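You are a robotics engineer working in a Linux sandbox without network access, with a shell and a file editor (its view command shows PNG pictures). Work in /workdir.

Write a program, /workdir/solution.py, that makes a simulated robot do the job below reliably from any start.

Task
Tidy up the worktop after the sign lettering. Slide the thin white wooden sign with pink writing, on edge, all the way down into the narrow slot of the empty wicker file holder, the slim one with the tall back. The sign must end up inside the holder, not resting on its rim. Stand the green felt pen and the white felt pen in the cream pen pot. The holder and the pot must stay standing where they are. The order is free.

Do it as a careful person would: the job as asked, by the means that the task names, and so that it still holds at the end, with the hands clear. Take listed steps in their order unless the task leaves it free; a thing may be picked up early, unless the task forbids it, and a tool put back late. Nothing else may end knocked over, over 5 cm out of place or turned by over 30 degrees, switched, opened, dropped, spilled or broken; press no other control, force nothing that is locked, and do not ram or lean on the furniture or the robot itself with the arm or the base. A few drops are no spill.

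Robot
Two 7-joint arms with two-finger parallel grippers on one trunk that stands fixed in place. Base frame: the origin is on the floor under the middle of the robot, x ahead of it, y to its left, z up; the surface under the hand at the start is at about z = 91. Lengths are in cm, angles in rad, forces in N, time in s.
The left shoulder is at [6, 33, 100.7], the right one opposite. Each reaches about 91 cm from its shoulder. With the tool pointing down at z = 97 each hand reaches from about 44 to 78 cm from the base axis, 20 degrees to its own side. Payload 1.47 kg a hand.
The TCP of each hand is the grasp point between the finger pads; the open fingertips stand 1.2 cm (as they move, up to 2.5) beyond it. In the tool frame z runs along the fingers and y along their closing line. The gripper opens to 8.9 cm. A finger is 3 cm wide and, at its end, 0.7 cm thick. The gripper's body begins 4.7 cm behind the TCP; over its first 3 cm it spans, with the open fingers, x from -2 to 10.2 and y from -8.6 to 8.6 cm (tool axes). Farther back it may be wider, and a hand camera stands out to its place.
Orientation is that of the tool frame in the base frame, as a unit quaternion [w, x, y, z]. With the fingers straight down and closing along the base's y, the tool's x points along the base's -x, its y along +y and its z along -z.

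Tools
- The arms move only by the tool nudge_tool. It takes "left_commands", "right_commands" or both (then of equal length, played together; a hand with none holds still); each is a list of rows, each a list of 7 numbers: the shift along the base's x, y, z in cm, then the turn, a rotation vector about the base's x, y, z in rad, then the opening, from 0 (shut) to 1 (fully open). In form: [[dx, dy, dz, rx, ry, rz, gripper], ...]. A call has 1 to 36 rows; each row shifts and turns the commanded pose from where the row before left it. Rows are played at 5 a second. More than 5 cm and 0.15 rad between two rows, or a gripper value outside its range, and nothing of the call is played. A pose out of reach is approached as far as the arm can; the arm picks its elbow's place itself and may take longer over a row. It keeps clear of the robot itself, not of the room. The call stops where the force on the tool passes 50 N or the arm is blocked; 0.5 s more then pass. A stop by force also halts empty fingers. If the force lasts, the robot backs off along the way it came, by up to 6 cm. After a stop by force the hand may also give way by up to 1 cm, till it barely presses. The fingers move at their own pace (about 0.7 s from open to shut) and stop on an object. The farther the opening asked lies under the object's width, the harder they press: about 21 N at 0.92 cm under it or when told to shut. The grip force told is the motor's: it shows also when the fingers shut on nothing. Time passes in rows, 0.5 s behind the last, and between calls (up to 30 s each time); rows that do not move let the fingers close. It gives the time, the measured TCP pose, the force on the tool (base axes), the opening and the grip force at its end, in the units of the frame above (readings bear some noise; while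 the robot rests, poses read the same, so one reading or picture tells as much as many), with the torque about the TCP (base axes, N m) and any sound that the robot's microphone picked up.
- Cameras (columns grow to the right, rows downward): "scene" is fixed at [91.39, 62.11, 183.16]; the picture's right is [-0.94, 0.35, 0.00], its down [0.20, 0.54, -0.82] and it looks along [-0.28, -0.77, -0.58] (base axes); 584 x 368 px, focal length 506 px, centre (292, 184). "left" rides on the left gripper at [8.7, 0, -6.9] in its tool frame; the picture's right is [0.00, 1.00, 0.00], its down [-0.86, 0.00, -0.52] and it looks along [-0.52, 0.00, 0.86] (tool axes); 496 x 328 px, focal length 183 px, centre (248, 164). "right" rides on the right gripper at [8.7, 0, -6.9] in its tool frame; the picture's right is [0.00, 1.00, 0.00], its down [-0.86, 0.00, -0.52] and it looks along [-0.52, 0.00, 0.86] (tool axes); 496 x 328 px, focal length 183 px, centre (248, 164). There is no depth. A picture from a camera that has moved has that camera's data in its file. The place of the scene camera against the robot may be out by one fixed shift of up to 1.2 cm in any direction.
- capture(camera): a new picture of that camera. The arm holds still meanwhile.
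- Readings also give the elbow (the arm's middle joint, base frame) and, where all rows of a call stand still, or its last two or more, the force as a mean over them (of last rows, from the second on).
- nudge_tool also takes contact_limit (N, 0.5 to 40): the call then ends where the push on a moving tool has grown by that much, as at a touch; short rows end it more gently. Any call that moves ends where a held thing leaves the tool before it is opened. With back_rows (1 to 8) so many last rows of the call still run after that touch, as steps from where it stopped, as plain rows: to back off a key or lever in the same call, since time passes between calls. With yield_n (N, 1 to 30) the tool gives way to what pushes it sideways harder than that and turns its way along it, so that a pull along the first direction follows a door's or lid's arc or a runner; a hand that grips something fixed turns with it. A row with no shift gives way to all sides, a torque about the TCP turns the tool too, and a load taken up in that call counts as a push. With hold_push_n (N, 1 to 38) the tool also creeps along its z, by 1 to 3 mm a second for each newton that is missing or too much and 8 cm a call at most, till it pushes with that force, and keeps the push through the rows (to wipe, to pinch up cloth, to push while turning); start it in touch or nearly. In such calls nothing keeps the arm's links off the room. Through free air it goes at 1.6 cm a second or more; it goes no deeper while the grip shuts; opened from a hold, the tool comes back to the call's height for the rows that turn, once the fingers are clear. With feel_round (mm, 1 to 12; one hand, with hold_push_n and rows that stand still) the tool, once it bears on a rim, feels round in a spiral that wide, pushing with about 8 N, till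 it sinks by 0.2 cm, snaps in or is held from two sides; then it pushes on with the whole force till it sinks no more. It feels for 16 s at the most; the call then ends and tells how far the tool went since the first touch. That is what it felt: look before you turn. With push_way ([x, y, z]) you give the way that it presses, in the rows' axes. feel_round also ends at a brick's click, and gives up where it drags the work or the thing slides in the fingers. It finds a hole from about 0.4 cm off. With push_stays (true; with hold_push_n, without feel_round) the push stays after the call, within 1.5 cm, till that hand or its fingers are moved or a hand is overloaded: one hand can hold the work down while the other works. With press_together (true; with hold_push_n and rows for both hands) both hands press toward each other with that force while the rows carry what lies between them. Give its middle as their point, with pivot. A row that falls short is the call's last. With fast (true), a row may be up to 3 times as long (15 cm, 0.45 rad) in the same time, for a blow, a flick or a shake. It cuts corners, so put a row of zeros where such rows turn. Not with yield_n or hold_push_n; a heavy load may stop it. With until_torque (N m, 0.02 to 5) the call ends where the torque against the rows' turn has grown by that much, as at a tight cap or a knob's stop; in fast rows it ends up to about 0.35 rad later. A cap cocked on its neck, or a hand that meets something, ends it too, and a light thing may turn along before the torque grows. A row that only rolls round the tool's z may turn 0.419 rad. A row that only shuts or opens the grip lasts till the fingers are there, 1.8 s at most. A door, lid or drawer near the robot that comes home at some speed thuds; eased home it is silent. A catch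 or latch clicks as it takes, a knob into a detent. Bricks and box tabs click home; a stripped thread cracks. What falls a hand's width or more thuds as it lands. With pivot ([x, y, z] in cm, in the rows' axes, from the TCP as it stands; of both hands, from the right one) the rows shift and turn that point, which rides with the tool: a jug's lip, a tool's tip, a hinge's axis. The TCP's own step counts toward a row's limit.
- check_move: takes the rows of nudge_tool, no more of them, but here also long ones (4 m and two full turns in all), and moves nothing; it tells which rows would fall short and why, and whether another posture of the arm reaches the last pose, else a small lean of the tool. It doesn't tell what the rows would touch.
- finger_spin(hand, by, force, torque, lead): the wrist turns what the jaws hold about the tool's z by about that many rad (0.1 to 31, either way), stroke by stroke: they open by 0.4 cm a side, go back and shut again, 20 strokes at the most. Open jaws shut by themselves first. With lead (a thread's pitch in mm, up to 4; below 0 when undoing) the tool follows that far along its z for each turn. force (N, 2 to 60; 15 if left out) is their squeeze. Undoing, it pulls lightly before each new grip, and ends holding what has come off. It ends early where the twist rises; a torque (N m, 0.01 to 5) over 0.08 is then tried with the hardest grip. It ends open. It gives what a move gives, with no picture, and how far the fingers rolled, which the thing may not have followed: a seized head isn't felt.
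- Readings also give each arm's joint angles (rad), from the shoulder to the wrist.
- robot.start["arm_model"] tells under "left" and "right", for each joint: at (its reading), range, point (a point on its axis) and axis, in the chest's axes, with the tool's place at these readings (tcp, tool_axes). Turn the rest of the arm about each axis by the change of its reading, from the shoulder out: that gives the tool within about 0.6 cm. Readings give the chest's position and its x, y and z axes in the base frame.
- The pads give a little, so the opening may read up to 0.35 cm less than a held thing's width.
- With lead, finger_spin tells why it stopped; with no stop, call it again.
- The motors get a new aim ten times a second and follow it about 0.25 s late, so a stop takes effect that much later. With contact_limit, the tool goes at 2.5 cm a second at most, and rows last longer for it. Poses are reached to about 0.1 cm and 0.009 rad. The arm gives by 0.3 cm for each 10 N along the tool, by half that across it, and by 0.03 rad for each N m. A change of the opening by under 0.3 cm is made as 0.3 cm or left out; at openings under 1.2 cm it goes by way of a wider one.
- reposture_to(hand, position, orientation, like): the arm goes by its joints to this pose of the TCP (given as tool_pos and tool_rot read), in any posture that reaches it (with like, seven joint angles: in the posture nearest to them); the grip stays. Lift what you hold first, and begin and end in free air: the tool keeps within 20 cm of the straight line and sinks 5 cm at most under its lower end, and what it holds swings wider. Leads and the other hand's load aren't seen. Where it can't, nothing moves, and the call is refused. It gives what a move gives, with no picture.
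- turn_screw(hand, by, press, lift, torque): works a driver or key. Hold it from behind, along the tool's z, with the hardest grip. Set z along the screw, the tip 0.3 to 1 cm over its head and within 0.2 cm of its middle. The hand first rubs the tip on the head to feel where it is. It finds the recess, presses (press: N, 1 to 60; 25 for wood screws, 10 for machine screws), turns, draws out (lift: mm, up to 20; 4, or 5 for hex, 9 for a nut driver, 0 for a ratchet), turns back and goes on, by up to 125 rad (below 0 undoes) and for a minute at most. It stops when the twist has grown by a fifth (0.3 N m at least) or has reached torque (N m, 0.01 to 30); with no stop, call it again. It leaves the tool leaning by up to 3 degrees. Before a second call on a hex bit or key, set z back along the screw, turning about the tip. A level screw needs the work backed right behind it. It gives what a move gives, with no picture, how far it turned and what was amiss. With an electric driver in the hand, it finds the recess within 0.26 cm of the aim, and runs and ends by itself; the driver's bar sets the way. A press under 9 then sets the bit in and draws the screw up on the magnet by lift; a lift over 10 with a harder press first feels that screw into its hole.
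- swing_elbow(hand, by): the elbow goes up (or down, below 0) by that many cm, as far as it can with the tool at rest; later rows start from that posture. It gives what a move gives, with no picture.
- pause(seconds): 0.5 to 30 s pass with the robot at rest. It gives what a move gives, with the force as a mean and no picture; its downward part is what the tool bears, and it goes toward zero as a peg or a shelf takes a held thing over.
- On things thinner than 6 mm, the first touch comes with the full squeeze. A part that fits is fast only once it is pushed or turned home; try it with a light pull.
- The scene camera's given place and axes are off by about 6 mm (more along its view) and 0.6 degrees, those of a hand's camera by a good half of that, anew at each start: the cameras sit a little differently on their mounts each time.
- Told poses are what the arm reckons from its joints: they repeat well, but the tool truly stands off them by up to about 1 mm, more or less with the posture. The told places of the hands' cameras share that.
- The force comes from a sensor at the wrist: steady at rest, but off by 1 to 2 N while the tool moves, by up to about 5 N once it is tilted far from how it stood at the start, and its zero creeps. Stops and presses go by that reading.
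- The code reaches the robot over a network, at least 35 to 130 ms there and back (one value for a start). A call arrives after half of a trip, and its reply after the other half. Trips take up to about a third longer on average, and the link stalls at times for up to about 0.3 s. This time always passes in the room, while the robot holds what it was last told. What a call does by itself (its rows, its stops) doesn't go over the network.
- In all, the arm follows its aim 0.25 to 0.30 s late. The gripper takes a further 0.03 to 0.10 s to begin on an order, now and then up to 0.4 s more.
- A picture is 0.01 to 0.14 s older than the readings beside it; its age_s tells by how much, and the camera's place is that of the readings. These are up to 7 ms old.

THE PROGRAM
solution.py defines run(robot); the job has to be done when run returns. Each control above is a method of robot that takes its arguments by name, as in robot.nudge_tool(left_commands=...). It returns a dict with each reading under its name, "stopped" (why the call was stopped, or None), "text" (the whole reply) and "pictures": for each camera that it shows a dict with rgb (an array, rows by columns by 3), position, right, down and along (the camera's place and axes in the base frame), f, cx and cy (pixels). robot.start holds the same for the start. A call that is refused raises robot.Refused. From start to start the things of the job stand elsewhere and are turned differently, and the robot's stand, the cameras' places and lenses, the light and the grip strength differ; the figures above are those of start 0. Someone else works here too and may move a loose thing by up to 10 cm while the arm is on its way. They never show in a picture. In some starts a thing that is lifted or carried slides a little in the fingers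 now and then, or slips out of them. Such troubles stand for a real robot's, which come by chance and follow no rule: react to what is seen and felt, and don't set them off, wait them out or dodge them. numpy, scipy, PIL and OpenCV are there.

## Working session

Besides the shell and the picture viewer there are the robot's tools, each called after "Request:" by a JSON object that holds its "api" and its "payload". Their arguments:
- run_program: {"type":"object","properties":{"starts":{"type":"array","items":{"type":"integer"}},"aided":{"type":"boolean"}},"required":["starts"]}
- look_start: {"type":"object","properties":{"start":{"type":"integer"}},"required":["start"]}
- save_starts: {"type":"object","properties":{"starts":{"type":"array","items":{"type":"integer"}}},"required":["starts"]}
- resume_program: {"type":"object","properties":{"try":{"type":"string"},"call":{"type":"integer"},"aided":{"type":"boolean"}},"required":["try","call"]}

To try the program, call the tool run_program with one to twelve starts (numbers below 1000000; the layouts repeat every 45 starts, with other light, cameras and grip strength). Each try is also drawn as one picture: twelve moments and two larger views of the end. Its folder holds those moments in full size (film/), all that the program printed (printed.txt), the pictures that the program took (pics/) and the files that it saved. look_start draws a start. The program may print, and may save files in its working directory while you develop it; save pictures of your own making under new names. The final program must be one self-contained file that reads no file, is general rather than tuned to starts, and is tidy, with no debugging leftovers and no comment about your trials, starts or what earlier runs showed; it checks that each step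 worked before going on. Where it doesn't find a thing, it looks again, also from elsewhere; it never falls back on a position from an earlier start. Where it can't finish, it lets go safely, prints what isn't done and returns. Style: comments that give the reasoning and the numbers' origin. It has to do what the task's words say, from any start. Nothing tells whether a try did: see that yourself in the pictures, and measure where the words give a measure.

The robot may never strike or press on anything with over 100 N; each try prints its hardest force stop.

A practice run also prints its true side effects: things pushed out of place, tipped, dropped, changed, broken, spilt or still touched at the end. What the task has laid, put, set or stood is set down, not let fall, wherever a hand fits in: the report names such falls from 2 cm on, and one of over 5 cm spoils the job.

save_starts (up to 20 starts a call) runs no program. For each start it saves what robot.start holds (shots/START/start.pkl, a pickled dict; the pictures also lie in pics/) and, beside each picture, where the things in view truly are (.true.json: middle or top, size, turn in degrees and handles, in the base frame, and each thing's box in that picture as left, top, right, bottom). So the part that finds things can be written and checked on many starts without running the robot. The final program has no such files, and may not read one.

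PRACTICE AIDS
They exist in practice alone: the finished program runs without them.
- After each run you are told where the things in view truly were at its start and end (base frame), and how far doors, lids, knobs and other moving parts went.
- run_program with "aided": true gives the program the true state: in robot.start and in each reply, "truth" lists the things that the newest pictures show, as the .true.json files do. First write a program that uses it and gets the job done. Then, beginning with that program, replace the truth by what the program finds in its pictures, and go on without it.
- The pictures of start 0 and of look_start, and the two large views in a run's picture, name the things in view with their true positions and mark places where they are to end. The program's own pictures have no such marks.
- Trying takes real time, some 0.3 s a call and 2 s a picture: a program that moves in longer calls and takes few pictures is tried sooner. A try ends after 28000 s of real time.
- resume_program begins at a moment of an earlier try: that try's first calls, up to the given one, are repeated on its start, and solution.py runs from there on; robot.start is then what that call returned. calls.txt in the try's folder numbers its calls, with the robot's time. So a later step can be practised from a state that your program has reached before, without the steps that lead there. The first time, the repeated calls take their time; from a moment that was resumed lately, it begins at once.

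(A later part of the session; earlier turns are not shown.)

```bash
cd /workdir; mkdir -p dev; cat > dev/summ.py <<'E'
import json,pickle,numpy as np
for s in range(60):
    d=pickle.load(open(f'shots/{s}/start.pkl','rb'))
    th={}
    for c in ['scene','right','left']:
        for t in json.load(open(f'shots/{s}/pics/000_{c}.true.json'))['things']:
            th[(t['name'],tuple(t.get('centre',t.get('top'))))]=t
    print(s,'L',d['left_tool_pos'],'R',d['right_tool_pos'],'cam',d['pictures']['scene']['position'],d['pictures']['scene']['f'],d['pictures']['scene']['rgb'].shape)
    for (n,c),t in sorted(th.items()):
        if n=='band pot':continue
        print('    ',n,c,t['size'],t['yaw'],t.get('tilt'),t.get('foot_top_z'))
E
python3 dev/summ.py | head -330
```

```text
0 L [31.68, -4.73, 115.47] R [37.24, -50.15, 115.82] cam [ 91.39  62.11 183.16] 505.5 (368, 584, 3)
     felt pen (38.5, -54.1, 91.5) [1.1, 1.1, 14.2] -45.0 89 [90.9, 92.1]
     felt pen (38.8, -48.8, 91.5) [1.1, 1.1, 14.2] -45.0 89 [90.9, 92.1]
     felt pen (53.1, -65.0, 98.5) [1.1, 1.1, 14.2] -52.0 0 [91.4, 105.6]
     felt pen (53.4, -62.7, 98.5) [1.1, 1.1, 14.2] -52.0 0 [91.4, 105.6]
     pen pot (54.4, -64.0, 96.0) [8.0, 7.6, 10.0] -142.0 0 [91.0, 101.0]
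     wooden plaque (53.0, -21.8, 98.7) [18.0, 4.0, 15.3] 158.0 0 [91.0, 106.3]
1 L [33.4, 20.41, 117.39] R [37.15, -12.51, 115.26] cam [111.14 -29.32 158.29] 445.9 (368, 584, 3)
     felt pen (57.0, -17.1, 91.5) [1.1, 1.1, 14.2] 0.0 89 [90.9, 92.1]
     felt pen (60.5, -21.0, 91.5) [1.1, 1.1, 14.2] 0.0 89 [90.9, 92.1]
     felt pen (75.1, -9.7, 98.5) [1.1, 1.1, 14.2] -79.0 0 [91.4, 105.6]
     felt pen (76.4, -7.8, 98.5) [1.1, 1.1, 14.2] -79.0 0 [91.4, 105.6]
     leaflet basket (80.1, 8.6, 91.6) [7.2, 19.7] -5.0 None None
     pen pot (76.7, -9.4, 96.0) [8.0, 7.6, 10.0] -169.0 0 [91.0, 101.0]
     wooden plaque (51.7, 30.7, 98.7) [18.0, 4.0, 15.3] 54.0 0 [91.0, 106.3]
2 L [34.42, 18.69, 113.85] R [43.38, -32.96, 113.79] cam [ 49.32  58.57 177.47] 474.5 (368, 584, 3)
     felt pen (52.0, -12.1, 91.5) [1.1, 1.1, 14.2] 0.0 89 [90.9, 92.1]
     felt pen (55.5, -16.0, 91.5) [1.1, 1.1, 14.2] 0.0 89 [90.9, 92.1]
     felt pen (68.4, 0.4, 98.5) [1.1, 1.1, 14.2] -117.0 0 [91.4, 105.6]
     felt pen (70.5, 1.1, 98.5) [1.1, 1.1, 14.2] -117.0 0 [91.4, 105.6]
     leaflet basket (53.9, 27.4, 91.6) [7.2, 19.7] -77.0 None None
     leaflet basket (53.9, 27.4, 105.8) [10.4, 22.9, 29.6] -77.0 0 [91.0, 120.6]
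     pen pot (69.8, -0.3, 96.0) [8.0, 7.6, 10.0] 153.0 0 [91.0, 101.0]
     wooden plaque (79.1, 29.5, 98.7) [18.0, 4.0, 15.3] 123.0 0 [91.0, 106.3]
3 L [36.13, 15.11, 117.57] R [35.73, -16.09, 119.77] cam [ 81.27 -41.77 168.53] 398.9 (368, 584, 3)
     felt pen (57.0, -12.1, 91.5) [1.1, 1.1, 14.2] 0.0 89 [90.9, 92.1]
     felt pen (60.5, -16.0, 91.5) [1.1, 1.1, 14.2] 0.0 89 [90.9, 92.1]
     leaflet basket (48.5, 13.6, 105.8) [10.4, 22.9, 29.6] -2.0 0 [91.0, 120.6]
     wooden plaque (66.3, 11.8, 98.7) [18.0, 4.0, 15.3] 166.0 0 [91.0, 106.3]
4 L [36.5, 14.15, 113.84] R [34.34, -18.86, 122.24] cam [ 55.09 -72.29 150.51] 437.1 (368, 584, 3)
     felt pen (57.0, -17.1, 91.5) [1.1, 1.1, 14.2] 0.0 89 [90.9, 92.1]
     felt pen (60.5, -21.0, 91.5) [1.1, 1.1, 14.2] 0.0 89 [90.9, 92.1]
     wooden plaque (52.8, 22.4, 98.7) [18.0, 4.0, 15.3] 139.0 0 [91.0, 106.3]
5 L [35.15, 17.23, 114.65] R [36.9, -13.06, 121.84] cam [ 81.38 -45.58 174.62] 447.2 (368, 584, 3)
     felt pen (52.0, -12.1, 91.5) [1.1, 1.1, 14.2] 0.0 89 [90.9, 92.1]
     felt pen (55.5, -16.0, 91.5) [1.1, 1.1, 14.2] 0.0 89 [90.9, 92.1]
     leaflet basket (75.6, 20.7, 105.8) [10.4, 22.9, 29.6] -36.0 0 [91.0, 120.6]
     wooden plaque (45.6, 23.4, 98.7) [18.0, 4.0, 15.3] -123.0 0 [91.0, 106.3]
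6 L [33.17, 20.83, 123.97] R [36.39, -14.42, 116.77] cam [ 83.37 -36.52 174.93] 437.1 (368, 584, 3)
     felt pen (52.0, -12.1, 91.5) [1.1, 1.1, 14.2] 0.0 89 [90.9, 92.1]
     felt pen (55.5, -16.0, 91.5) [1.1, 1.1, 14.2] 0.0 89 [90.9, 92.1]
     leaflet basket (53.0, 13.2, 105.8) [10.4, 22.9, 29.6] -42.0 0 [91.0, 120.6]
     wooden plaque (77.6, 24.0, 98.7) [18.0, 4.0, 15.3] 125.0 0 [91.0, 106.3]
7 L [34.15, 19.19, 113.2] R [45.76, -6.93, 115.07] cam [ 48.7   70.19 177.41] 505.5 (368, 584, 3)
     felt pen (57.0, -7.1, 91.5) [1.1, 1.1, 14.2] 0.0 89 [90.9, 92.1]
     felt pen (60.5, -11.0, 91.5) [1.1, 1.1, 14.2] 0.0 89 [90.9, 92.1]
     felt pen (81.4, 10.3, 98.5) [1.1, 1.1, 14.2] -166.0 0 [91.4, 105.6]
     felt pen (83.4, 9.1, 98.5) [1.1, 1.1, 14.2] -166.0 0 [91.4, 105.6]
     pen pot (81.8, 8.7, 96.0) [8.0, 7.6, 10.0] 104.0 0 [91.0, 101.0]
     wooden plaque (51.1, 22.3, 98.7) [18.0, 4.0, 15.3] 62.0 0 [91.0, 106.3]
8 L [36.63, 13.63, 122.04] R [34.89, -17.71, 115.32] cam [ 98.76  33.   174.34] 371.2 (368, 584, 3)
     felt pen (47.0, -22.1, 91.5) [1.1, 1.1, 14.2] 0.0 89 [90.9, 92.1]
     felt pen (50.5, -26.0, 91.5) [1.1, 1.1, 14.2] 0.0 89 [90.9, 92.1]
     leaflet basket (71.5, 18.9, 91.6) [7.2, 19.7] -155.0 None None
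     leaflet basket (71.5, 18.9, 105.8) [10.4, 22.9, 29.6] -155.0 0 [91.0, 120.6]
     wooden plaque (35.3, 18.1, 98.7) [18.0, 4.0, 15.3] -144.0 0 [91.0, 106.3]
9 L [33.74, 19.86, 122.09] R [35.57, -16.31, 123.82] cam [ 62.69 -75.17 195.49] 505.5 (368, 584, 3)
     felt pen (47.0, -12.1, 91.5) [1.1, 1.1, 14.2] 0.0 89 [90.9, 92.1]
     felt pen (50.5, -16.0, 91.5) [1.1, 1.1, 14.2] 0.0 89 [90.9, 92.1]
     leaflet basket (46.9, 13.6, 91.6) [7.2, 19.7] 16.0 None None
     leaflet basket (46.9, 13.6, 105.8) [10.4, 22.9, 29.6] 16.0 0 [91.0, 120.6]
     wooden plaque (66.1, 18.3, 98.7) [18.0, 4.0, 15.3] 124.0 0 [91.0, 106.3]
10 L [32.91, 21.21, 118.82] R [37.66, -10.74, 123.46] cam [ 99.72 -49.23 147.85] 429.2 (368, 584, 3)
     felt pen (52.0, -12.1, 91.5) [1.1, 1.1, 14.2] 0.0 89 [90.9, 92.1]
     felt pen (55.5, -16.0, 91.5) [1.1, 1.1, 14.2] 0.0 89 [90.9, 92.1]
     leaflet basket (59.9, 11.1, 105.8) [10.4, 22.9, 29.6] 137.0 0 [91.0, 120.6]
     wooden plaque (67.1, 33.6, 98.7) [18.0, 4.0, 15.3] 61.0 0 [91.0, 106.3]
11 L [35.89, 15.6, 123.66] R [37.24, -12.08, 123.11] cam [ 50.37 -64.34 160.46] 446.5 (368, 584, 3)
     felt pen (57.0, -12.1, 91.5) [1.1, 1.1, 14.2] 0.0 89 [90.9, 92.1]
     felt pen (60.5, -16.0, 91.5) [1.1, 1.1, 14.2] 0.0 89 [90.9, 92.1]
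     felt pen (66.6, -6.8, 98.5) [1.1, 1.1, 14.2] -110.0 0 [91.4, 105.6]
     felt pen (68.6, -5.8, 98.5) [1.1, 1.1, 14.2] -110.0 0 [91.4, 105.6]
     pen pot (68.1, -7.3, 96.0) [8.0, 7.6, 10.0] 160.0 0 [91.0, 101.0]
     wooden plaque (66.1, 24.0, 98.7) [18.0, 4.0, 15.3] -147.0 0 [91.0, 106.3]
12 L [35.64, 16.25, 123.35] R [34.94, -17.68, 115.94] cam [ 80.51 -52.47 174.41] 398.6 (368, 584, 3)
     felt pen (47.0, -22.1, 91.5) [1.1, 1.1, 14.2] 0.0 89 [90.9, 92.1]
     felt pen (50.5, -26.0, 91.5) [1.1, 1.1, 14.2] 0.0 89 [90.9, 92.1]
     leaflet basket (62.6, 6.7, 105.8) [10.4, 22.9, 29.6] -68.0 0 [91.0, 120.6]
     wooden plaque (39.9, 20.0, 98.7) [18.0, 4.0, 15.3] -122.0 0 [91.0, 106.3]
13 L [37.24, 12.17, 123.77] R [34.69, -18.16, 121.08] cam [ 53.58 -74.14 162.81] 493.4 (368, 584, 3)
     felt pen (52.0, -17.1, 91.5) [1.1, 1.1, 14.2] 0.0 89 [90.9, 92.1]
     felt pen (55.5, -21.0, 91.5) [1.1, 1.1, 14.2] 0.0 89 [90.9, 92.1]
     wooden plaque (42.1, 7.6, 98.7) [18.0, 4.0, 15.3] -71.0 0 [91.0, 106.3]
14 L [34.92, 17.64, 114.57] R [36.48, -14.27, 117.48] cam [ 88.56  65.97 206.75] 505.5 (368, 584, 3)
     felt pen (57.0, -22.1, 91.5) [1.1, 1.1, 14.2] 0.0 89 [90.9, 92.1]
     felt pen (60.5, -26.0, 91.5) [1.1, 1.1, 14.2] 0.0 89 [90.9, 92.1]
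     felt pen (67.4, -10.6, 98.5) [1.1, 1.1, 14.2] 21.0 0 [91.4, 105.6]
     felt pen (69.5, -11.5, 98.5) [1.1, 1.1, 14.2] 21.0 0 [91.4, 105.6]
     leaflet basket (87.6, 14.0, 91.6) [7.2, 19.7] 176.0 None None
     pen pot (68.9, -10.0, 96.0) [8.0, 7.6, 10.0] -69.0 0 [91.0, 101.0]
     wooden plaque (53.0, 23.7, 98.7) [18.0, 4.0, 15.3] -61.0 0 [91.0, 106.3]
15 L [34.78, 17.85, 119.52] R [36.49, -14.32, 123.69] cam [102.15 -48.29 151.18] 505.5 (368, 584, 3)
     felt pen (47.0, -22.1, 91.5) [1.1, 1.1, 14.2] 0.0 89 [90.9, 92.1]
     felt pen (50.5, -26.0, 91.5) [1.1, 1.1, 14.2] 0.0 89 [90.9, 92.1]
     leaflet basket (54.0, 1.0, 105.8) [10.4, 22.9, 29.6] 167.0 0 [91.0, 120.6]
     wooden plaque (64.2, 24.4, 98.7) [18.0, 4.0, 15.3] -176.0 0 [91.0, 106.3]
16 L [34.56, 18.34, 117.44] R [36.42, -14.38, 118.84] cam [ 96.49 -10.78 165.67] 387.4 (368, 584, 3)
     felt pen (42.0, -17.1, 91.5) [1.1, 1.1, 14.2] 0.0 89 [90.9, 92.1]
     felt pen (45.5, -21.0, 91.5) [1.1, 1.1, 14.2] 0.0 89 [90.9, 92.1]
     felt pen (69.6, -12.5, 98.5) [1.1, 1.1, 14.2] -60.0 0 [91.4, 105.6]
     felt pen (70.2, -10.3, 98.5) [1.1, 1.1, 14.2] -60.0 0 [91.4, 105.6]
     leaflet basket (47.7, 8.8, 91.6) [7.2, 19.7] 90.0 None None
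     leaflet basket (47.7, 8.8, 105.8) [10.4, 22.9, 29.6] 90.0 0 [91.0, 120.6]
     pen pot (71.0, -11.7, 96.0) [8.0, 7.6, 10.0] -150.0 0 [91.0, 101.0]
     wooden plaque (47.7, 21.5, 98.7) [18.0, 4.0, 15.3] 16.0 0 [91.0, 106.3]
17 L [32.11, 22.52, 114.65] R [41.36, -51.87, 113.28] cam [110.56  21.89 174.5 ] 453.6 (368, 584, 3)
     felt pen (52.0, -7.1, 91.5) [1.1, 1.1, 14.2] 0.0 89 [90.9, 92.1]
     felt pen (55.5, -11.0, 91.5) [1.1, 1.1, 14.2] 0.0 89 [90.9, 92.1]
     leaflet basket (54.0, 18.1, 105.8) [10.4, 22.9, 29.6] -12.0 0 [91.0, 120.6]
     wooden plaque (48.3, 39.9, 98.7) [18.0, 4.0, 15.3] 10.0 0 [91.0, 106.3]
18 L [32.4, 21.97, 121.76] R [37.99, -9.4, 121.42] cam [ 88.05 -12.8  174.27] 493.5 (368, 584, 3)
     felt pen (52.0, -12.1, 91.5) [1.1, 1.1, 14.2] 0.0 89 [90.9, 92.1]
     felt pen (55.5, -16.0, 91.5) [1.1, 1.1, 14.2] 0.0 89 [90.9, 92.1]
     felt pen (60.3, -1.3, 98.5) [1.1, 1.1, 14.2] -23.0 0 [91.4, 105.6]
     felt pen (61.2, -3.4, 98.5) [1.1, 1.1, 14.2] -23.0 0 [91.4, 105.6]
     leaflet basket (59.2, 15.9, 105.8) [10.4, 22.9, 29.6] -75.0 0 [91.0, 120.6]
     pen pot (61.8, -1.9, 96.0) [8.0, 7.6, 10.0] -113.0 0 [91.0, 101.0]
     wooden plaque (47.3, 34.4, 98.7) [18.0, 4.0, 15.3] 105.0 0 [91.0, 106.3]
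19 L [36.13, 28.92, 113.55] R [32.73, -33.02, 113.54] cam [ 86.04 -44.53 173.93] 397.6 (368, 584, 3)
     felt pen (52.0, -7.1, 91.5) [1.1, 1.1, 14.2] 0.0 89 [90.9, 92.1]
     felt pen (55.5, -11.0, 91.5) [1.1, 1.1, 14.2] 0.0 89 [90.9, 92.1]
     leaflet basket (42.9, 15.8, 91.6) [7.2, 19.7] -101.0 None None
     leaflet basket (42.9, 15.8, 105.8) [10.4, 22.9, 29.6] -101.0 0 [91.0, 120.6]
     wooden plaque (49.9, 39.3, 98.7) [18.0, 4.0, 15.3] -127.0 0 [91.0, 106.3]
20 L [35.35, 16.81, 118.33] R [35.72, -16.17, 114.96] cam [ 73.07  55.48 178.07] 356.5 (368, 584, 3)
     felt pen (45.6, -11.7, 91.5) [1.1, 1.1, 14.2] -45.0 89 [90.9, 92.1]
     felt pen (45.9, -6.4, 91.5) [1.1, 1.1, 14.2] -45.0 89 [90.9, 92.1]
     felt pen (73.4, -30.5, 98.5) [1.1, 1.1, 14.2] 172.0 0 [91.4, 105.6]
     leaflet basket (67.8, 4.8, 105.8) [10.4, 22.9, 29.6] 120.0 0 [91.0, 120.6]
     wooden plaque (75.3, 32.0, 98.7) [18.0, 4.0, 15.3] 26.0 0 [91.0, 106.3]
21 L [37.27, 12.03, 121.57] R [36.68, -13.7, 119.86] cam [ 63.59  68.38 156.52] 505.5 (368, 584, 3)
     felt pen (42.0, -17.1, 91.5) [1.1, 1.1, 14.2] 0.0 89 [90.9, 92.1]
     felt pen (45.5, -21.0, 91.5) [1.1, 1.1, 14.2] 0.0 89 [90.9, 92.1]
     felt pen (52.4, -18.1, 98.5) [1.1, 1.1, 14.2] -13.0 0 [91.4, 105.6]
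     felt pen (53.6, -20.1, 98.5) [1.1, 1.1, 14.2] -13.0 0 [91.4, 105.6]
     pen pot (54.0, -18.5, 96.0) [8.0, 7.6, 10.0] -103.0 0 [91.0, 101.0]
     wooden plaque (54.1, 21.3, 98.7) [18.0, 4.0, 15.3] -84.0 0 [91.0, 106.3]
22 L [34.53, 18.51, 117.5] R [37.16, -12.3, 118.52] cam [100.22  55.16 160.06] 499.2 (368, 584, 3)
     felt pen (62.0, -17.1, 91.5) [1.1, 1.1, 14.2] 0.0 89 [90.9, 92.1]
     felt pen (65.5, -21.0, 91.5) [1.1, 1.1, 14.2] 0.0 89 [90.9, 92.1]
     leaflet basket (65.4, 11.9, 105.8) [10.4, 22.9, 29.6] 99.0 0 [91.0, 120.6]
     wooden plaque (49.5, 30.8, 98.7) [18.0, 4.0, 15.3] 55.0 0 [91.0, 106.3]
23 L [35.06, 17.42, 113.18] R [35.96, -15.5, 117.6] cam [ 44.05  62.16 171.32] 484.1 (368, 584, 3)
     felt pen (57.0, -17.1, 91.5) [1.1, 1.1, 14.2] 0.0 89 [90.9, 92.1]
     felt pen (60.5, -21.0, 91.5) [1.1, 1.1, 14.2] 0.0 89 [90.9, 92.1]
     felt pen (69.4, -3.2, 98.5) [1.1, 1.1, 14.2] 88.0 0 [91.4, 105.6]
     felt pen (71.1, -1.7, 98.5) [1.1, 1.1, 14.2] 88.0 0 [91.4, 105.6]
     leaflet basket (86.4, 7.3, 91.6) [7.2, 19.7] 146.0 None None
     pen pot (69.5, -1.6, 96.0) [8.0, 7.6, 10.0] -2.0 0 [91.0, 101.0]
     wooden plaque (47.1, 25.5, 98.7) [18.0, 4.0, 15.3] 172.0 0 [91.0, 106.3]
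24 L [34.68, 18.17, 121.27] R [36.58, -58.87, 115.27] cam [ 69.5  -87.   171.71] 463.8 (368, 584, 3)
     felt pen (57.0, -17.1, 91.5) [1.1, 1.1, 14.2] 0.0 89 [90.9, 92.1]
     felt pen (60.5, -21.0, 91.5) [1.1, 1.1, 14.2] 0.0 89 [90.9, 92.1]
     wooden plaque (54.3, 22.5, 98.7) [18.0, 4.0, 15.3] -127.0 0 [91.0, 106.3]
25 L [39.18, -0.52, 116.06] R [29.59, -42.83, 120.05] cam [ 70.51  34.27 151.29] 505.5 (368, 584, 3)
     felt pen (35.0, -50.6, 91.5) [1.1, 1.1, 14.2] -45.0 89 [90.9, 92.1]
     felt pen (35.3, -45.3, 91.5) [1.1, 1.1, 14.2] -45.0 89 [90.9, 92.1]
     felt pen (61.9, -60.4, 98.5) [1.1, 1.1, 14.2] -54.0 0 [91.4, 105.6]
     felt pen (62.2, -58.2, 98.5) [1.1, 1.1, 14.2] -54.0 0 [91.4, 105.6]
     pen pot (63.2, -59.4, 96.0) [8.0, 7.6, 10.0] -144.0 0 [91.0, 101.0]
     wooden plaque (57.2, -15.0, 98.7) [18.0, 4.0, 15.3] -88.0 0 [91.0, 106.3]
26 L [35.41, 16.73, 115.33] R [37.07, -12.66, 122.62] cam [ 64.84 -92.98 175.08] 505.5 (368, 584, 3)
     felt pen (57.0, -12.1, 91.5) [1.1, 1.1, 14.2] 0.0 89 [90.9, 92.1]
     felt pen (60.5, -16.0, 91.5) [1.1, 1.1, 14.2] 0.0 89 [90.9, 92.1]
     wooden plaque (67.9, 23.8, 98.7) [18.0, 4.0, 15.3] 100.0 0 [91.0, 106.3]
27 L [35.95, 15.58, 122.4] R [37.83, -10.05, 114.06] cam [ 82.42 -61.6  155.14] 459.4 (368, 584, 3)
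     felt pen (57.0, -12.1, 91.5) [1.1, 1.1, 14.2] 0.0 89 [90.9, 92.1]
     felt pen (60.5, -16.0, 91.5) [1.1, 1.1, 14.2] 0.0 89 [90.9, 92.1]
     felt pen (76.1, -3.1, 98.5) [1.1, 1.1, 14.2] -11.0 0 [91.4, 105.6]
     felt pen (77.4, -5.0, 98.5) [1.1, 1.1, 14.2] -11.0 0 [91.4, 105.6]
     pen pot (77.7, -3.4, 96.0) [8.0, 7.6, 10.0] -101.0 0 [91.0, 101.0]
     wooden plaque (65.6, 27.6, 98.7) [18.0, 4.0, 15.3] 83.0 0 [91.0, 106.3]
28 L [33.4, 20.4, 115.43] R [32.68, -32.99, 115.46] cam [ 56.05 -76.61 151.04] 493.6 (368, 584, 3)
     felt pen (57.0, -12.1, 91.5) [1.1, 1.1, 14.2] 0.0 89 [90.9, 92.1]
     felt pen (60.5, -16.0, 91.5) [1.1, 1.1, 14.2] 0.0 89 [90.9, 92.1]
     leaflet basket (59.3, 9.2, 91.6) [7.2, 19.7] 35.0 None None
     leaflet basket (59.3, 9.2, 105.8) [10.4, 22.9, 29.6] 35.0 0 [91.0, 120.6]
     wooden plaque (46.5, 29.0, 98.7) [18.0, 4.0, 15.3] -8.0 0 [91.0, 106.3]
29 L [33.75, 19.86, 113.37] R [54.97, -33.03, 113.4] cam [ 96.6  -40.9  173.52] 469.6 (368, 584, 3)
     felt pen (57.0, -12.1, 91.5) [1.1, 1.1, 14.2] 0.0 89 [90.9, 92.1]
     felt pen (60.5, -16.0, 91.5) [1.1, 1.1, 14.2] 0.0 89 [90.9, 92.1]
     felt pen (70.5, -15.2, 98.5) [1.1, 1.1, 14.2] -90.0 0 [91.4, 105.6]
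     felt pen (72.1, -13.6, 98.5) [1.1, 1.1, 14.2] -90.0 0 [91.4, 105.6]
     leaflet basket (51.1, 16.7, 91.6) [7.2, 19.7] 58.0 None None
     leaflet basket (51.1, 16.7, 105.8) [10.4, 22.9, 29.6] 58.0 0 [91.0, 120.6]
     pen pot (72.1, -15.2, 96.0) [8.0, 7.6, 10.0] 180.0 0 [91.0, 101.0]
     wooden plaque (75.5, 32.7, 98.7) [18.0, 4.0, 15.3] -126.0 0 [91.0, 106.3]
30 L [37.76, 10.2, 123.52] R [34.91, -17.69, 118.74] cam [ 82.38  47.28 173.48] 354.5 (368, 584, 3)
     felt pen (42.0, -17.1, 91.5) [1.1, 1.1, 14.2] 0.0 89 [90.9, 92.1]
     felt pen (45.5, -21.0, 91.5) [1.1, 1.1, 14.2] 0.0 89 [90.9, 92.1]
     felt pen (61.0, -6.0, 98.5) [1.1, 1.1, 14.2] 70.0 0 [91.4, 105.6]
     felt pen (63.1, -5.0, 98.5) [1.1, 1.1, 14.2] 70.0 0 [91.4, 105.6]
     leaflet basket (72.0, 13.4, 105.8) [10.4, 22.9, 29.6] 48.0 0 [91.0, 120.6]
     pen pot (61.6, -4.5, 96.0) [8.0, 7.6, 10.0] -20.0 0 [91.0, 101.0]
     wooden plaque (38.2, 6.8, 98.7) [18.0, 4.0, 15.3] -78.0 0 [91.0, 106.3]
31 L [35.38, 16.7, 113.46] R [37.37, -11.67, 121.28] cam [ 94.11 -50.11 200.61] 502.0 (368, 584, 3)
     felt pen (62.0, -12.1, 91.5) [1.1, 1.1, 14.2] 0.0 89 [90.9, 92.1]
     felt pen (65.5, -16.0, 91.5) [1.1, 1.1, 14.2] 0.0 89 [90.9, 92.1]
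     leaflet basket (60.8, 11.7, 91.6) [7.2, 19.7] 32.0 None None
     leaflet basket (60.8, 11.7, 105.8) [10.4, 22.9, 29.6] 32.0 0 [91.0, 120.6]
     wooden plaque (62.1, 33.6, 98.7) [18.0, 4.0, 15.3] -51.0 0 [91.0, 106.3]
32 L [37.81, 10.32, 118.53] R [33.91, -19.5, 115.55] cam [ 77.51 -72.07 158.01] 446.0 (368, 584, 3)
     felt pen (42.0, -27.1, 91.5) [1.1, 1.1, 14.2] 0.0 89 [90.9, 92.1]
     felt pen (45.5, -31.0, 91.5) [1.1, 1.1, 14.2] 0.0 89 [90.9, 92.1]
     felt pen (73.2, -22.1, 98.5) [1.1, 1.1, 14.2] 39.0 0 [91.4, 105.6]
     felt pen (75.4, -22.3, 98.5) [1.1, 1.1, 14.2] 39.0 0 [91.4, 105.6]
     leaflet basket (61.1, 12.9, 105.8) [10.4, 22.9, 29.6] 132.0 0 [91.0, 120.6]
     wooden plaque (35.1, 13.2, 98.7) [18.0, 4.0, 15.3] 153.0 0 [91.0, 106.3]
33 L [34.8, 17.93, 118.78] R [36.78, -13.51, 113.7] cam [102.64 -23.98 168.63] 345.7 (368, 584, 3)
     felt pen (42.0, -17.1, 91.5) [1.1, 1.1, 14.2] 0.0 89 [90.9, 92.1]
     felt pen (45.5, -21.0, 91.5) [1.1, 1.1, 14.2] 0.0 89 [90.9, 92.1]
     leaflet basket (33.5, 9.4, 91.6) [7.2, 19.7] -57.0 None None
     leaflet basket (33.5, 9.4, 105.8) [10.4, 22.9, 29.6] -57.0 0 [91.0, 120.6]
     wooden plaque (59.3, 29.2, 98.7) [18.0, 4.0, 15.3] -172.0 0 [91.0, 106.3]
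34 L [34.67, 18.17, 119.5] R [37.25, -12.03, 114.46] cam [ 28.2  -48.89 174.45] 415.5 (368, 584, 3)
     felt pen (45.6, -11.7, 91.5) [1.1, 1.1, 14.2] -45.0 89 [90.9, 92.1]
     felt pen (45.9, -6.4, 91.5) [1.1, 1.1, 14.2] -45.0 89 [90.9, 92.1]
     leaflet basket (86.2, -7.0, 91.6) [7.2, 19.7] -51.0 None None
     wooden plaque (80.4, 28.6, 98.7) [18.0, 4.0, 15.3] -93.0 0 [91.0, 106.3]
35 L [36.15, 15.04, 121.06] R [34.33, -18.81, 117.36] cam [115.89  33.88 149.58] 483.8 (368, 584, 3)
     felt pen (52.0, -17.1, 91.5) [1.1, 1.1, 14.2] 0.0 89 [90.9, 92.1]
     felt pen (55.5, -21.0, 91.5) [1.1, 1.1, 14.2] 0.0 89 [90.9, 92.1]
     leaflet basket (49.0, 6.7, 91.6) [7.2, 19.7] -138.0 None None
     leaflet basket (49.0, 6.7, 105.8) [10.4, 22.9, 29.6] -138.0 0 [91.0, 120.6]
     wooden plaque (71.4, 17.6, 98.7) [18.0, 4.0, 15.3] -108.0 0 [91.0, 106.3]
36 L [35.66, 16.24, 114.2] R [35.1, -17.31, 123.4] cam [ 58.06  73.15 147.4 ] 505.3 (368, 584, 3)
     felt pen (57.0, -17.1, 91.5) [1.1, 1.1, 14.2] 0.0 89 [90.9, 92.1]
     felt pen (60.5, -21.0, 91.5) [1.1, 1.1, 14.2] 0.0 89 [90.9, 92.1]
     felt pen (68.4, -21.8, 98.5) [1.1, 1.1, 14.2] 70.0 0 [91.4, 105.6]
     felt pen (70.4, -20.8, 98.5) [1.1, 1.1, 14.2] 70.0 0 [91.4, 105.6]
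     leaflet basket (81.1, 11.4, 91.6) [7.2, 19.7] 164.0 None None
     pen pot (68.9, -20.3, 96.0) [8.0, 7.6, 10.0] -20.0 0 [91.0, 101.0]
     wooden plaque (69.3, 23.8, 98.7) [18.0, 4.0, 15.3] 88.0 0 [91.0, 106.3]
37 L [35.46, 16.57, 118.66] R [36.19, -15.05, 117.92] cam [ 38.66  98.46 179.98] 505.5 (368, 584, 3)
     felt pen (57.0, -17.1, 91.5) [1.1, 1.1, 14.2] 0.0 89 [90.9, 92.1]
     felt pen (60.5, -21.0, 91.5) [1.1, 1.1, 14.2] 0.0 89 [90.9, 92.1]
     leaflet basket (66.6, 12.6, 105.8) [10.4, 22.9, 29.6] -76.0 0 [91.0, 120.6]
     wooden plaque (44.7, 22.8, 98.7) [18.0, 4.0, 15.3] -121.0 0 [91.0, 106.3]
38 L [35.11, 17.33, 120.72] R [35.81, -15.83, 116.77] cam [111.87  33.69 165.87] 499.2 (368, 584, 3)
     felt pen (57.0, -12.1, 91.5) [1.1, 1.1, 14.2] 0.0 89 [90.9, 92.1]
     felt pen (60.5, -16.0, 91.5) [1.1, 1.1, 14.2] 0.0 89 [90.9, 92.1]
     leaflet basket (51.6, 8.3, 105.8) [10.4, 22.9, 29.6] 67.0 0 [91.0, 120.6]
     wooden plaque (50.6, 32.1, 98.7) [18.0, 4.0, 15.3] -25.0 0 [91.0, 106.3]
39 L [35.08, 17.36, 114.83] R [35.74, -16.0, 117.02] cam [108.84 -32.9  156.76] 458.9 (368, 584, 3)
     felt pen (57.0, -17.1, 91.5) [1.1, 1.1, 14.2] 0.0 89 [90.9, 92.1]
     felt pen (60.5, -21.0, 91.5) [1.1, 1.1, 14.2] 0.0 89 [90.9, 92.1]
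     felt pen (76.2, -9.0, 98.5) [1.1, 1.1, 14.2] -84.0 0 [91.4, 105.6]
     leaflet basket (59.3, 1.8, 105.8) [10.4, 22.9, 29.6] 112.0 0 [91.0, 120.6]
     wooden plaque (55.7, 23.1, 98.7) [18.0, 4.0, 15.3] 15.0 0 [91.0, 106.3]
40 L [35.59, 16.33, 117.69] R [37.09, -12.72, 122.64] cam [ 75.77 -55.1  164.44] 375.3 (368, 584, 3)
     felt pen (57.0, -17.1, 91.5) [1.1, 1.1, 14.2] 0.0 89 [90.9, 92.1]
     felt pen (60.5, -21.0, 91.5) [1.1, 1.1, 14.2] 0.0 89 [90.9, 92.1]
     wooden plaque (69.5, 26.2, 98.7) [18.0, 4.0, 15.3] -162.0 0 [91.0, 106.3]
41 L [35.4, 16.77, 122.73] R [37.6, -10.93, 123.15] cam [ 19.16 -82.86 227.84] 505.5 (368, 584, 3)
     felt pen (52.0, -12.1, 91.5) [1.1, 1.1, 14.2] 0.0 89 [90.9, 92.1]
     felt pen (52.5, 3.4, 98.5) [1.1, 1.1, 14.2] -176.0 0 [91.4, 105.6]
     felt pen (54.2, 1.9, 98.5) [1.1, 1.1, 14.2] -176.0 0 [91.4, 105.6]
     felt pen (55.5, -16.0, 91.5) [1.1, 1.1, 14.2] 0.0 89 [90.9, 92.1]
     leaflet basket (71.8, 4.1, 105.8) [10.4, 22.9, 29.6] 120.0 0 [91.0, 120.6]
     pen pot (52.6, 1.8, 96.0) [8.0, 7.6, 10.0] 94.0 0 [91.0, 101.0]
     wooden plaque (60.3, 25.5, 98.7) [18.0, 4.0, 15.3] -63.0 0 [91.0, 106.3]
42 L [36.09, 15.26, 122.11] R [34.5, -18.36, 118.27] cam [103.05 -40.58 158.91] 483.7 (368, 584, 3)
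     felt pen (52.0, -12.1, 91.5) [1.1, 1.1, 14.2] 0.0 89 [90.9, 92.1]
     felt pen (55.5, -16.0, 91.5) [1.1, 1.1, 14.2] 0.0 89 [90.9, 92.1]
     leaflet basket (53.5, 3.3, 91.6) [7.2, 19.7] -88.0 None None
     leaflet basket (53.5, 3.3, 105.8) [10.4, 22.9, 29.6] -88.0 0 [91.0, 120.6]
     wooden plaque (75.8, 17.6, 98.7) [18.0, 4.0, 15.3] 28.0 0 [91.0, 106.3]
43 L [31.95, -1.65, 118.6] R [18.64, -71.0, 117.68] cam [ 93.52  -4.09 175.71] 341.0 (368, 584, 3)
     felt pen (35.0, -50.6, 91.5) [1.1, 1.1, 14.2] -45.0 89 [90.9, 92.1]
     felt pen (35.3, -45.3, 91.5) [1.1, 1.1, 14.2] -45.0 89 [90.9, 92.1]
     leaflet basket (71.5, -26.8, 91.6) [7.2, 19.7] 3.0 None None
     wooden plaque (58.7, -6.5, 98.7) [18.0, 4.0, 15.3] -99.0 0 [91.0, 106.3]
44 L [36.4, 14.39, 122.84] R [36.13, -15.09, 119.02] cam [ 70.36  53.29 175.83] 396.7 (368, 584, 3)
     felt pen (57.0, -17.1, 91.5) [1.1, 1.1, 14.2] 0.0 89 [90.9, 92.1]
     felt pen (60.5, -21.0, 91.5) [1.1, 1.1, 14.2] 0.0 89 [90.9, 92.1]
     leaflet basket (82.2, 17.1, 91.6) [7.2, 19.7] -171.0 None None
     wooden plaque (52.7, 16.5, 98.7) [18.0, 4.0, 15.3] -4.0 0 [91.0, 106.3]
45 L [31.98, -2.63, 119.5] R [36.69, -45.25, 118.9] cam [100.42  10.52 173.5 ] 418.7 (368, 584, 3)
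     felt pen (38.5, -54.1, 91.5) [1.1, 1.1, 14.2] -45.0 89 [90.9, 92.1]
     felt pen (38.8, -48.8, 91.5) [1.1, 1.1, 14.2] -45.0 89 [90.9, 92.1]
     felt pen (53.1, -65.0, 98.5) [1.1, 1.1, 14.2] -52.0 0 [91.4, 105.6]
     felt pen (53.4, -62.7, 98.5) [1.1, 1.1, 14.2] -52.0 0 [91.4, 105.6]
     leaflet basket (86.1, -36.6, 91.6) [7.2, 19.7] 129.0 None None
     pen pot (54.4, -64.0, 96.0) [8.0, 7.6, 10.0] -142.0 0 [91.0, 101.0]
     wooden plaque (53.0, -21.8, 98.7) [18.0, 4.0, 15.3] 158.0 0 [91.0, 106.3]
46 L [35.84, 15.54, 116.9] R [35.49, -16.66, 116.46] cam [ 64.46 -62.39 153.57] 376.4 (368, 584, 3)
     felt pen (57.0, -17.1, 91.5) [1.1, 1.1, 14.2] 0.0 89 [90.9, 92.1]
     felt pen (60.5, -21.0, 91.5) [1.1, 1.1, 14.2] 0.0 89 [90.9, 92.1]
     felt pen (75.1, -9.7, 98.5) [1.1, 1.1, 14.2] -79.0 0 [91.4, 105.6]
     leaflet basket (80.1, 8.6, 91.6) [7.2, 19.7] -5.0 None None
     wooden plaque (51.7, 30.7, 98.7) [18.0, 4.0, 15.3] 54.0 0 [91.0, 106.3]
47 L [33.5, 20.17, 114.82] R [32.69, -32.98, 114.83] cam [ 82.06 -42.24 181.15] 493.2 (368, 584, 3)
     felt pen (52.0, -12.1, 91.5) [1.1, 1.1, 14.2] 0.0 89 [90.9, 92.1]
     felt pen (55.5, -16.0, 91.5) [1.1, 1.1, 14.2] 0.0 89 [90.9, 92.1]
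     felt pen (68.4, 0.4, 98.5) [1.1, 1.1, 14.2] -117.0 0 [91.4, 105.6]
     felt pen (70.5, 1.1, 98.5) [1.1, 1.1, 14.2] -117.0 0 [91.4, 105.6]
     leaflet basket (53.9, 27.4, 105.8) [10.4, 22.9, 29.6] -77.0 0 [91.0, 120.6]
     wooden plaque (79.1, 29.5, 98.7) [18.0, 4.0, 15.3] 123.0 0 [91.0, 106.3]
48 L [34.57, 18.48, 114.67] R [35.18, -60.5, 113.59] cam [ 70.81 -85.9  163.79] 504.0 (368, 584, 3)
     felt pen (57.0, -12.1, 91.5) [1.1, 1.1, 14.2] 0.0 89 [90.9, 92.1]
     felt pen (60.5, -16.0, 91.5) [1.1, 1.1, 14.2] 0.0 89 [90.9, 92.1]
     leaflet basket (48.5, 13.6, 105.8) [10.4, 22.9, 29.6] -2.0 0 [91.0, 120.6]
     wooden plaque (66.3, 11.8, 98.7) [18.0, 4.0, 15.3] 166.0 0 [91.0, 106.3]
49 L [37.11, 12.53, 120.53] R [35.03, -17.32, 118.08] cam [103.1  -74.08 191.04] 505.5 (368, 584, 3)
     felt pen (57.0, -17.1, 91.5) [1.1, 1.1, 14.2] 0.0 89 [90.9, 92.1]
     felt pen (60.5, -21.0, 91.5) [1.1, 1.1, 14.2] 0.0 89 [90.9, 92.1]
     wooden plaque (52.8, 22.4, 98.7) [18.0, 4.0, 15.3] 139.0 0 [91.0, 106.3]
50 L [33.77, 19.81, 113.29] R [36.87, -13.11, 122.47] cam [ 72.23  57.68 175.59] 374.5 (368, 584, 3)
     felt pen (52.0, -12.1, 91.5) [1.1, 1.1, 14.2] 0.0 89 [90.9, 92.1]
     felt pen (55.5, -16.0, 91.5) [1.1, 1.1, 14.2] 0.0 89 [90.9, 92.1]
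     leaflet basket (75.6, 20.7, 91.6) [7.2, 19.7] -36.0 None None
     wooden plaque (45.6, 23.4, 98.7) [18.0, 4.0, 15.3] -123.0 0 [91.0, 106.3]
51 L [34.39, 18.74, 120.26] R [37.48, -11.39, 122.46] cam [121.04  32.15 151.92] 458.4 (368, 584, 3)
     felt pen (52.0, -12.1, 91.5) [1.1, 1.1, 14.2] 0.0 89 [90.9, 92.1]
     felt pen (55.5, -16.0, 91.5) [1.1, 1.1, 14.2] 0.0 89 [90.9, 92.1]
     leaflet basket (53.0, 13.2, 91.6) [7.2, 19.7] -42.0 None None
     leaflet basket (53.0, 13.2, 105.8) [10.4, 22.9, 29.6] -42.0 0 [91.0, 120.6]
     wooden plaque (77.6, 24.0, 98.7) [18.0, 4.0, 15.3] 125.0 0 [91.0, 106.3]
52 L [33.9, 19.67, 115.93] R [37.39, -11.76, 122.09] cam [ 28.5  114.56 173.62] 505.5 (368, 584, 3)
     felt pen (57.0, -7.1, 91.5) [1.1, 1.1, 14.2] 0.0 89 [90.9, 92.1]
     felt pen (60.5, -11.0, 91.5) [1.1, 1.1, 14.2] 0.0 89 [90.9, 92.1]
     wooden plaque (51.1, 22.3, 98.7) [18.0, 4.0, 15.3] 62.0 0 [91.0, 106.3]
53 L [37.41, 11.75, 116.51] R [35.11, -17.27, 119.56] cam [ 45.49  71.96 161.43] 434.6 (368, 584, 3)
     felt pen (47.0, -22.1, 91.5) [1.1, 1.1, 14.2] 0.0 89 [90.9, 92.1]
     felt pen (50.5, -26.0, 91.5) [1.1, 1.1, 14.2] 0.0 89 [90.9, 92.1]
     leaflet basket (71.5, 18.9, 91.6) [7.2, 19.7] -155.0 None None
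     leaflet basket (71.5, 18.9, 105.8) [10.4, 22.9, 29.6] -155.0 0 [91.0, 120.6]
     wooden plaque (35.3, 18.1, 98.7) [18.0, 4.0, 15.3] -144.0 0 [91.0, 106.3]
54 L [34.35, 18.89, 120.04] R [37.64, -10.66, 114.86] cam [ 97.25 -80.08 180.28] 505.5 (368, 584, 3)
     felt pen (47.0, -12.1, 91.5) [1.1, 1.1, 14.2] 0.0 89 [90.9, 92.1]
```

```bash
cd /workdir; cat > dev/mont.py <<'E'
import sys,pickle,numpy as np,cv2
from PIL import Image
a,b=int(sys.argv[1]),int(sys.argv[2]); cam=sys.argv[3]
ims=[]
for s in range(a,b):
    d=pickle.load(open(f'shots/{s}/start.pkl','rb'))
    im=d['pictures'][cam]['rgb'].copy()
    im=cv2.resize(im,(584,368))
    cv2.putText(im,str(s),(5,25),0,0.8,(255,255,0),2)
    ims.append(im)
while len(ims)%3: ims.append(ims[0]*0)
Image.fromarray(np.vstack([np.hstack(ims[i:i+3]) for i in range(0,len(ims),3)])).save('dev/m.png')
E
python3 dev/mont.py 0 12 scene
```

```text
(no output)
```

View /workdir/dev/m.png

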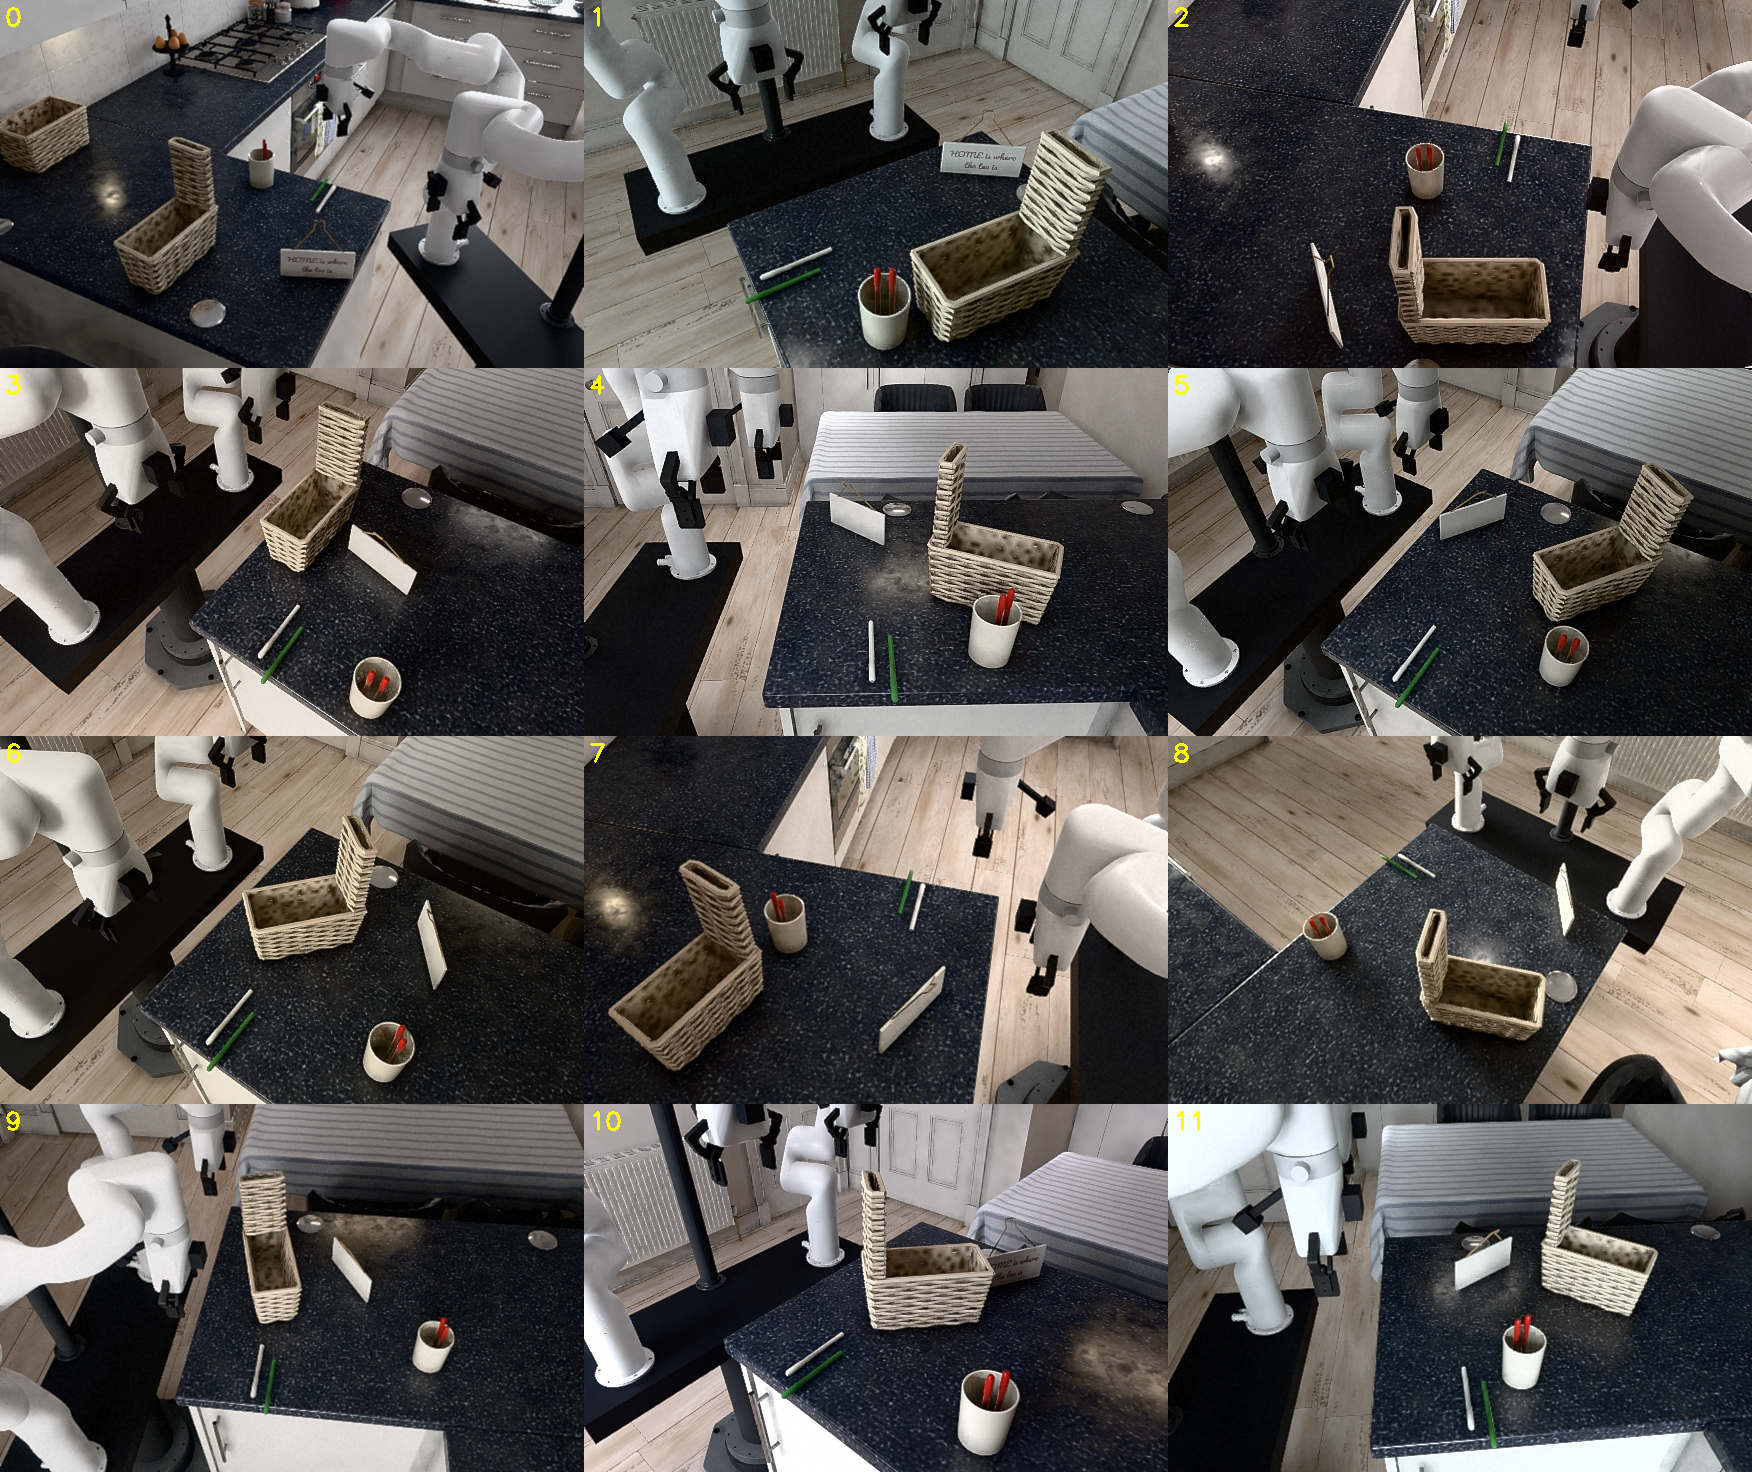

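View /workdir/runs/002_start1/pics/000_scene.png

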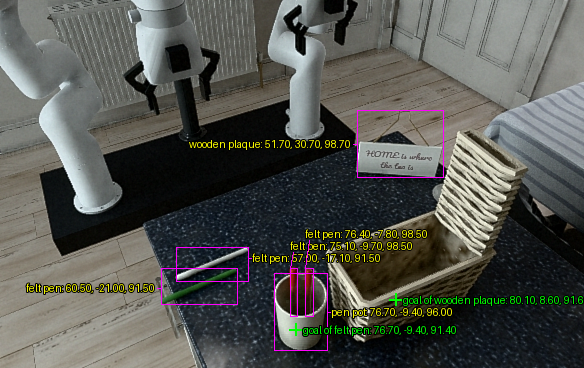

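```bash
cd /workdir; python3 dev/mont.py 12 24 scene; cp dev/m.png dev/m1.png;  python3 dev/mont.py 24 36 scene; cp dev/m.png dev/m2.png; python3 dev/mont.py 36 48 scene; cp dev/m.png dev/m3.png; cat shots/2/pics/000_scene.true.json; cat shots/16/pics/000_left.true.json
```

```text
{"time_s": 0.0, "things": [{"name": "felt pen", "centre": [55.5, -16.0, 91.5], "size": [1.1, 1.1, 14.2], "yaw": 0.0, "tilt": 89, "foot_top_z": [90.9, 92.1], "box": [327, 121, 340, 167]}, {"name": "band pot", "top": [69.8, -0.3, 91.4], "size": [5.0, 5.0], "yaw": 153.0}, {"name": "felt pen", "centre": [52.0, -12.1, 91.5], "size": [1.1, 1.1, 14.2], "yaw": 0.0, "tilt": 89, "foot_top_z": [90.9, 92.1], "box": [339, 135, 352, 183]}, {"name": "wooden plaque", "centre": [79.1, 29.5, 98.7], "size": [18.0, 4.0, 15.3], "yaw": 123.0, "tilt": 0, "foot_top_z": [91.0, 106.3], "box": [142, 243, 175, 348]}, {"name": "leaflet basket", "top": [53.9, 27.4, 91.6], "size": [7.2, 19.7], "yaw": -77.0}, {"name": "leaflet basket", "centre": [53.9, 27.4, 105.8], "size": [10.4, 22.9, 29.6], "yaw": -77.0, "tilt": 0, "foot_top_z": [91.0, 120.6], "box": [221, 206, 383, 344]}, {"name": "felt pen", "centre": [68.4, 0.4, 98.5], "size": [1.1, 1.1, 14.2], "yaw": -117.0, "tilt": 0, "foot_top_z": [91.4, 105.6], "box": [259, 146, 265, 171]}, {"name": "felt pen", "centre": [70.5, 1.1, 98.5], "size": [1.1, 1.1, 14.2], "yaw": -117.0, "tilt": 0, "foot_top_z": [91.4, 105.6], "box": [248, 147, 255, 172]}, {"name": "pen pot", "centre": [69.8, -0.3, 96.0], "size": [8.0, 7.6, 10.0], "yaw": 153.0, "tilt": 0, "foot_top_z": [91.0, 101.0], "box": [237, 143, 276, 199]}]}{"time_s": 0.0, "things": [{"name": "felt pen", "centre": [45.5, -21.0, 91.5], "size": [1.1, 1.1, 14.2], "yaw": 0.0, "tilt": 89, "foot_top_z": [90.9, 92.1], "box": [21, 160, 94,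 166]}, {"name": "band pot", "top": [71.0, -11.7, 91.4], "size": [5.0, 5.0], "yaw": -150.0}, {"name": "felt pen", "centre": [42.0, -17.1, 91.5], "size": [1.1, 1.1, 14.2], "yaw": 0.0, "tilt": 89, "foot_top_z": [90.9, 92.1], "box": [30, 145, 106, 151]}, {"name": "wooden plaque", "centre": [47.7, 21.5, 98.7], "size": [18.0, 4.0, 15.3], "yaw": 16.0, "tilt": 0, "foot_top_z": [91.0, 106.3], "box": [240, 135, 283, 231]}, {"name": "leaflet basket", "top": [47.7, 8.8, 91.6], "size": [7.2, 19.7], "yaw": 90.0}, {"name": "leaflet basket", "centre": [47.7, 8.8, 105.8], "size": [10.4, 22.9, 29.6], "yaw": 90.0, "tilt": 0, "foot_top_z": [91.0, 120.6], "box": [0, 120, 229, 328]}, {"name": "felt pen", "centre": [69.6, -12.5, 98.5], "size": [1.1, 1.1, 14.2], "yaw": -60.0, "tilt": 0, "foot_top_z": [91.4, 105.6]}, {"name": "felt pen", "centre": [70.2, -10.3, 98.5], "size": [1.1, 1.1, 14.2], "yaw": -60.0, "tilt": 0, "foot_top_z": [91.4, 105.6]}, {"name": "pen pot", "centre": [71.0, -11.7, 96.0], "size": [8.0, 7.6, 10.0], "yaw": -150.0, "tilt": 0, "foot_top_z": [91.0, 101.0]}]}
```

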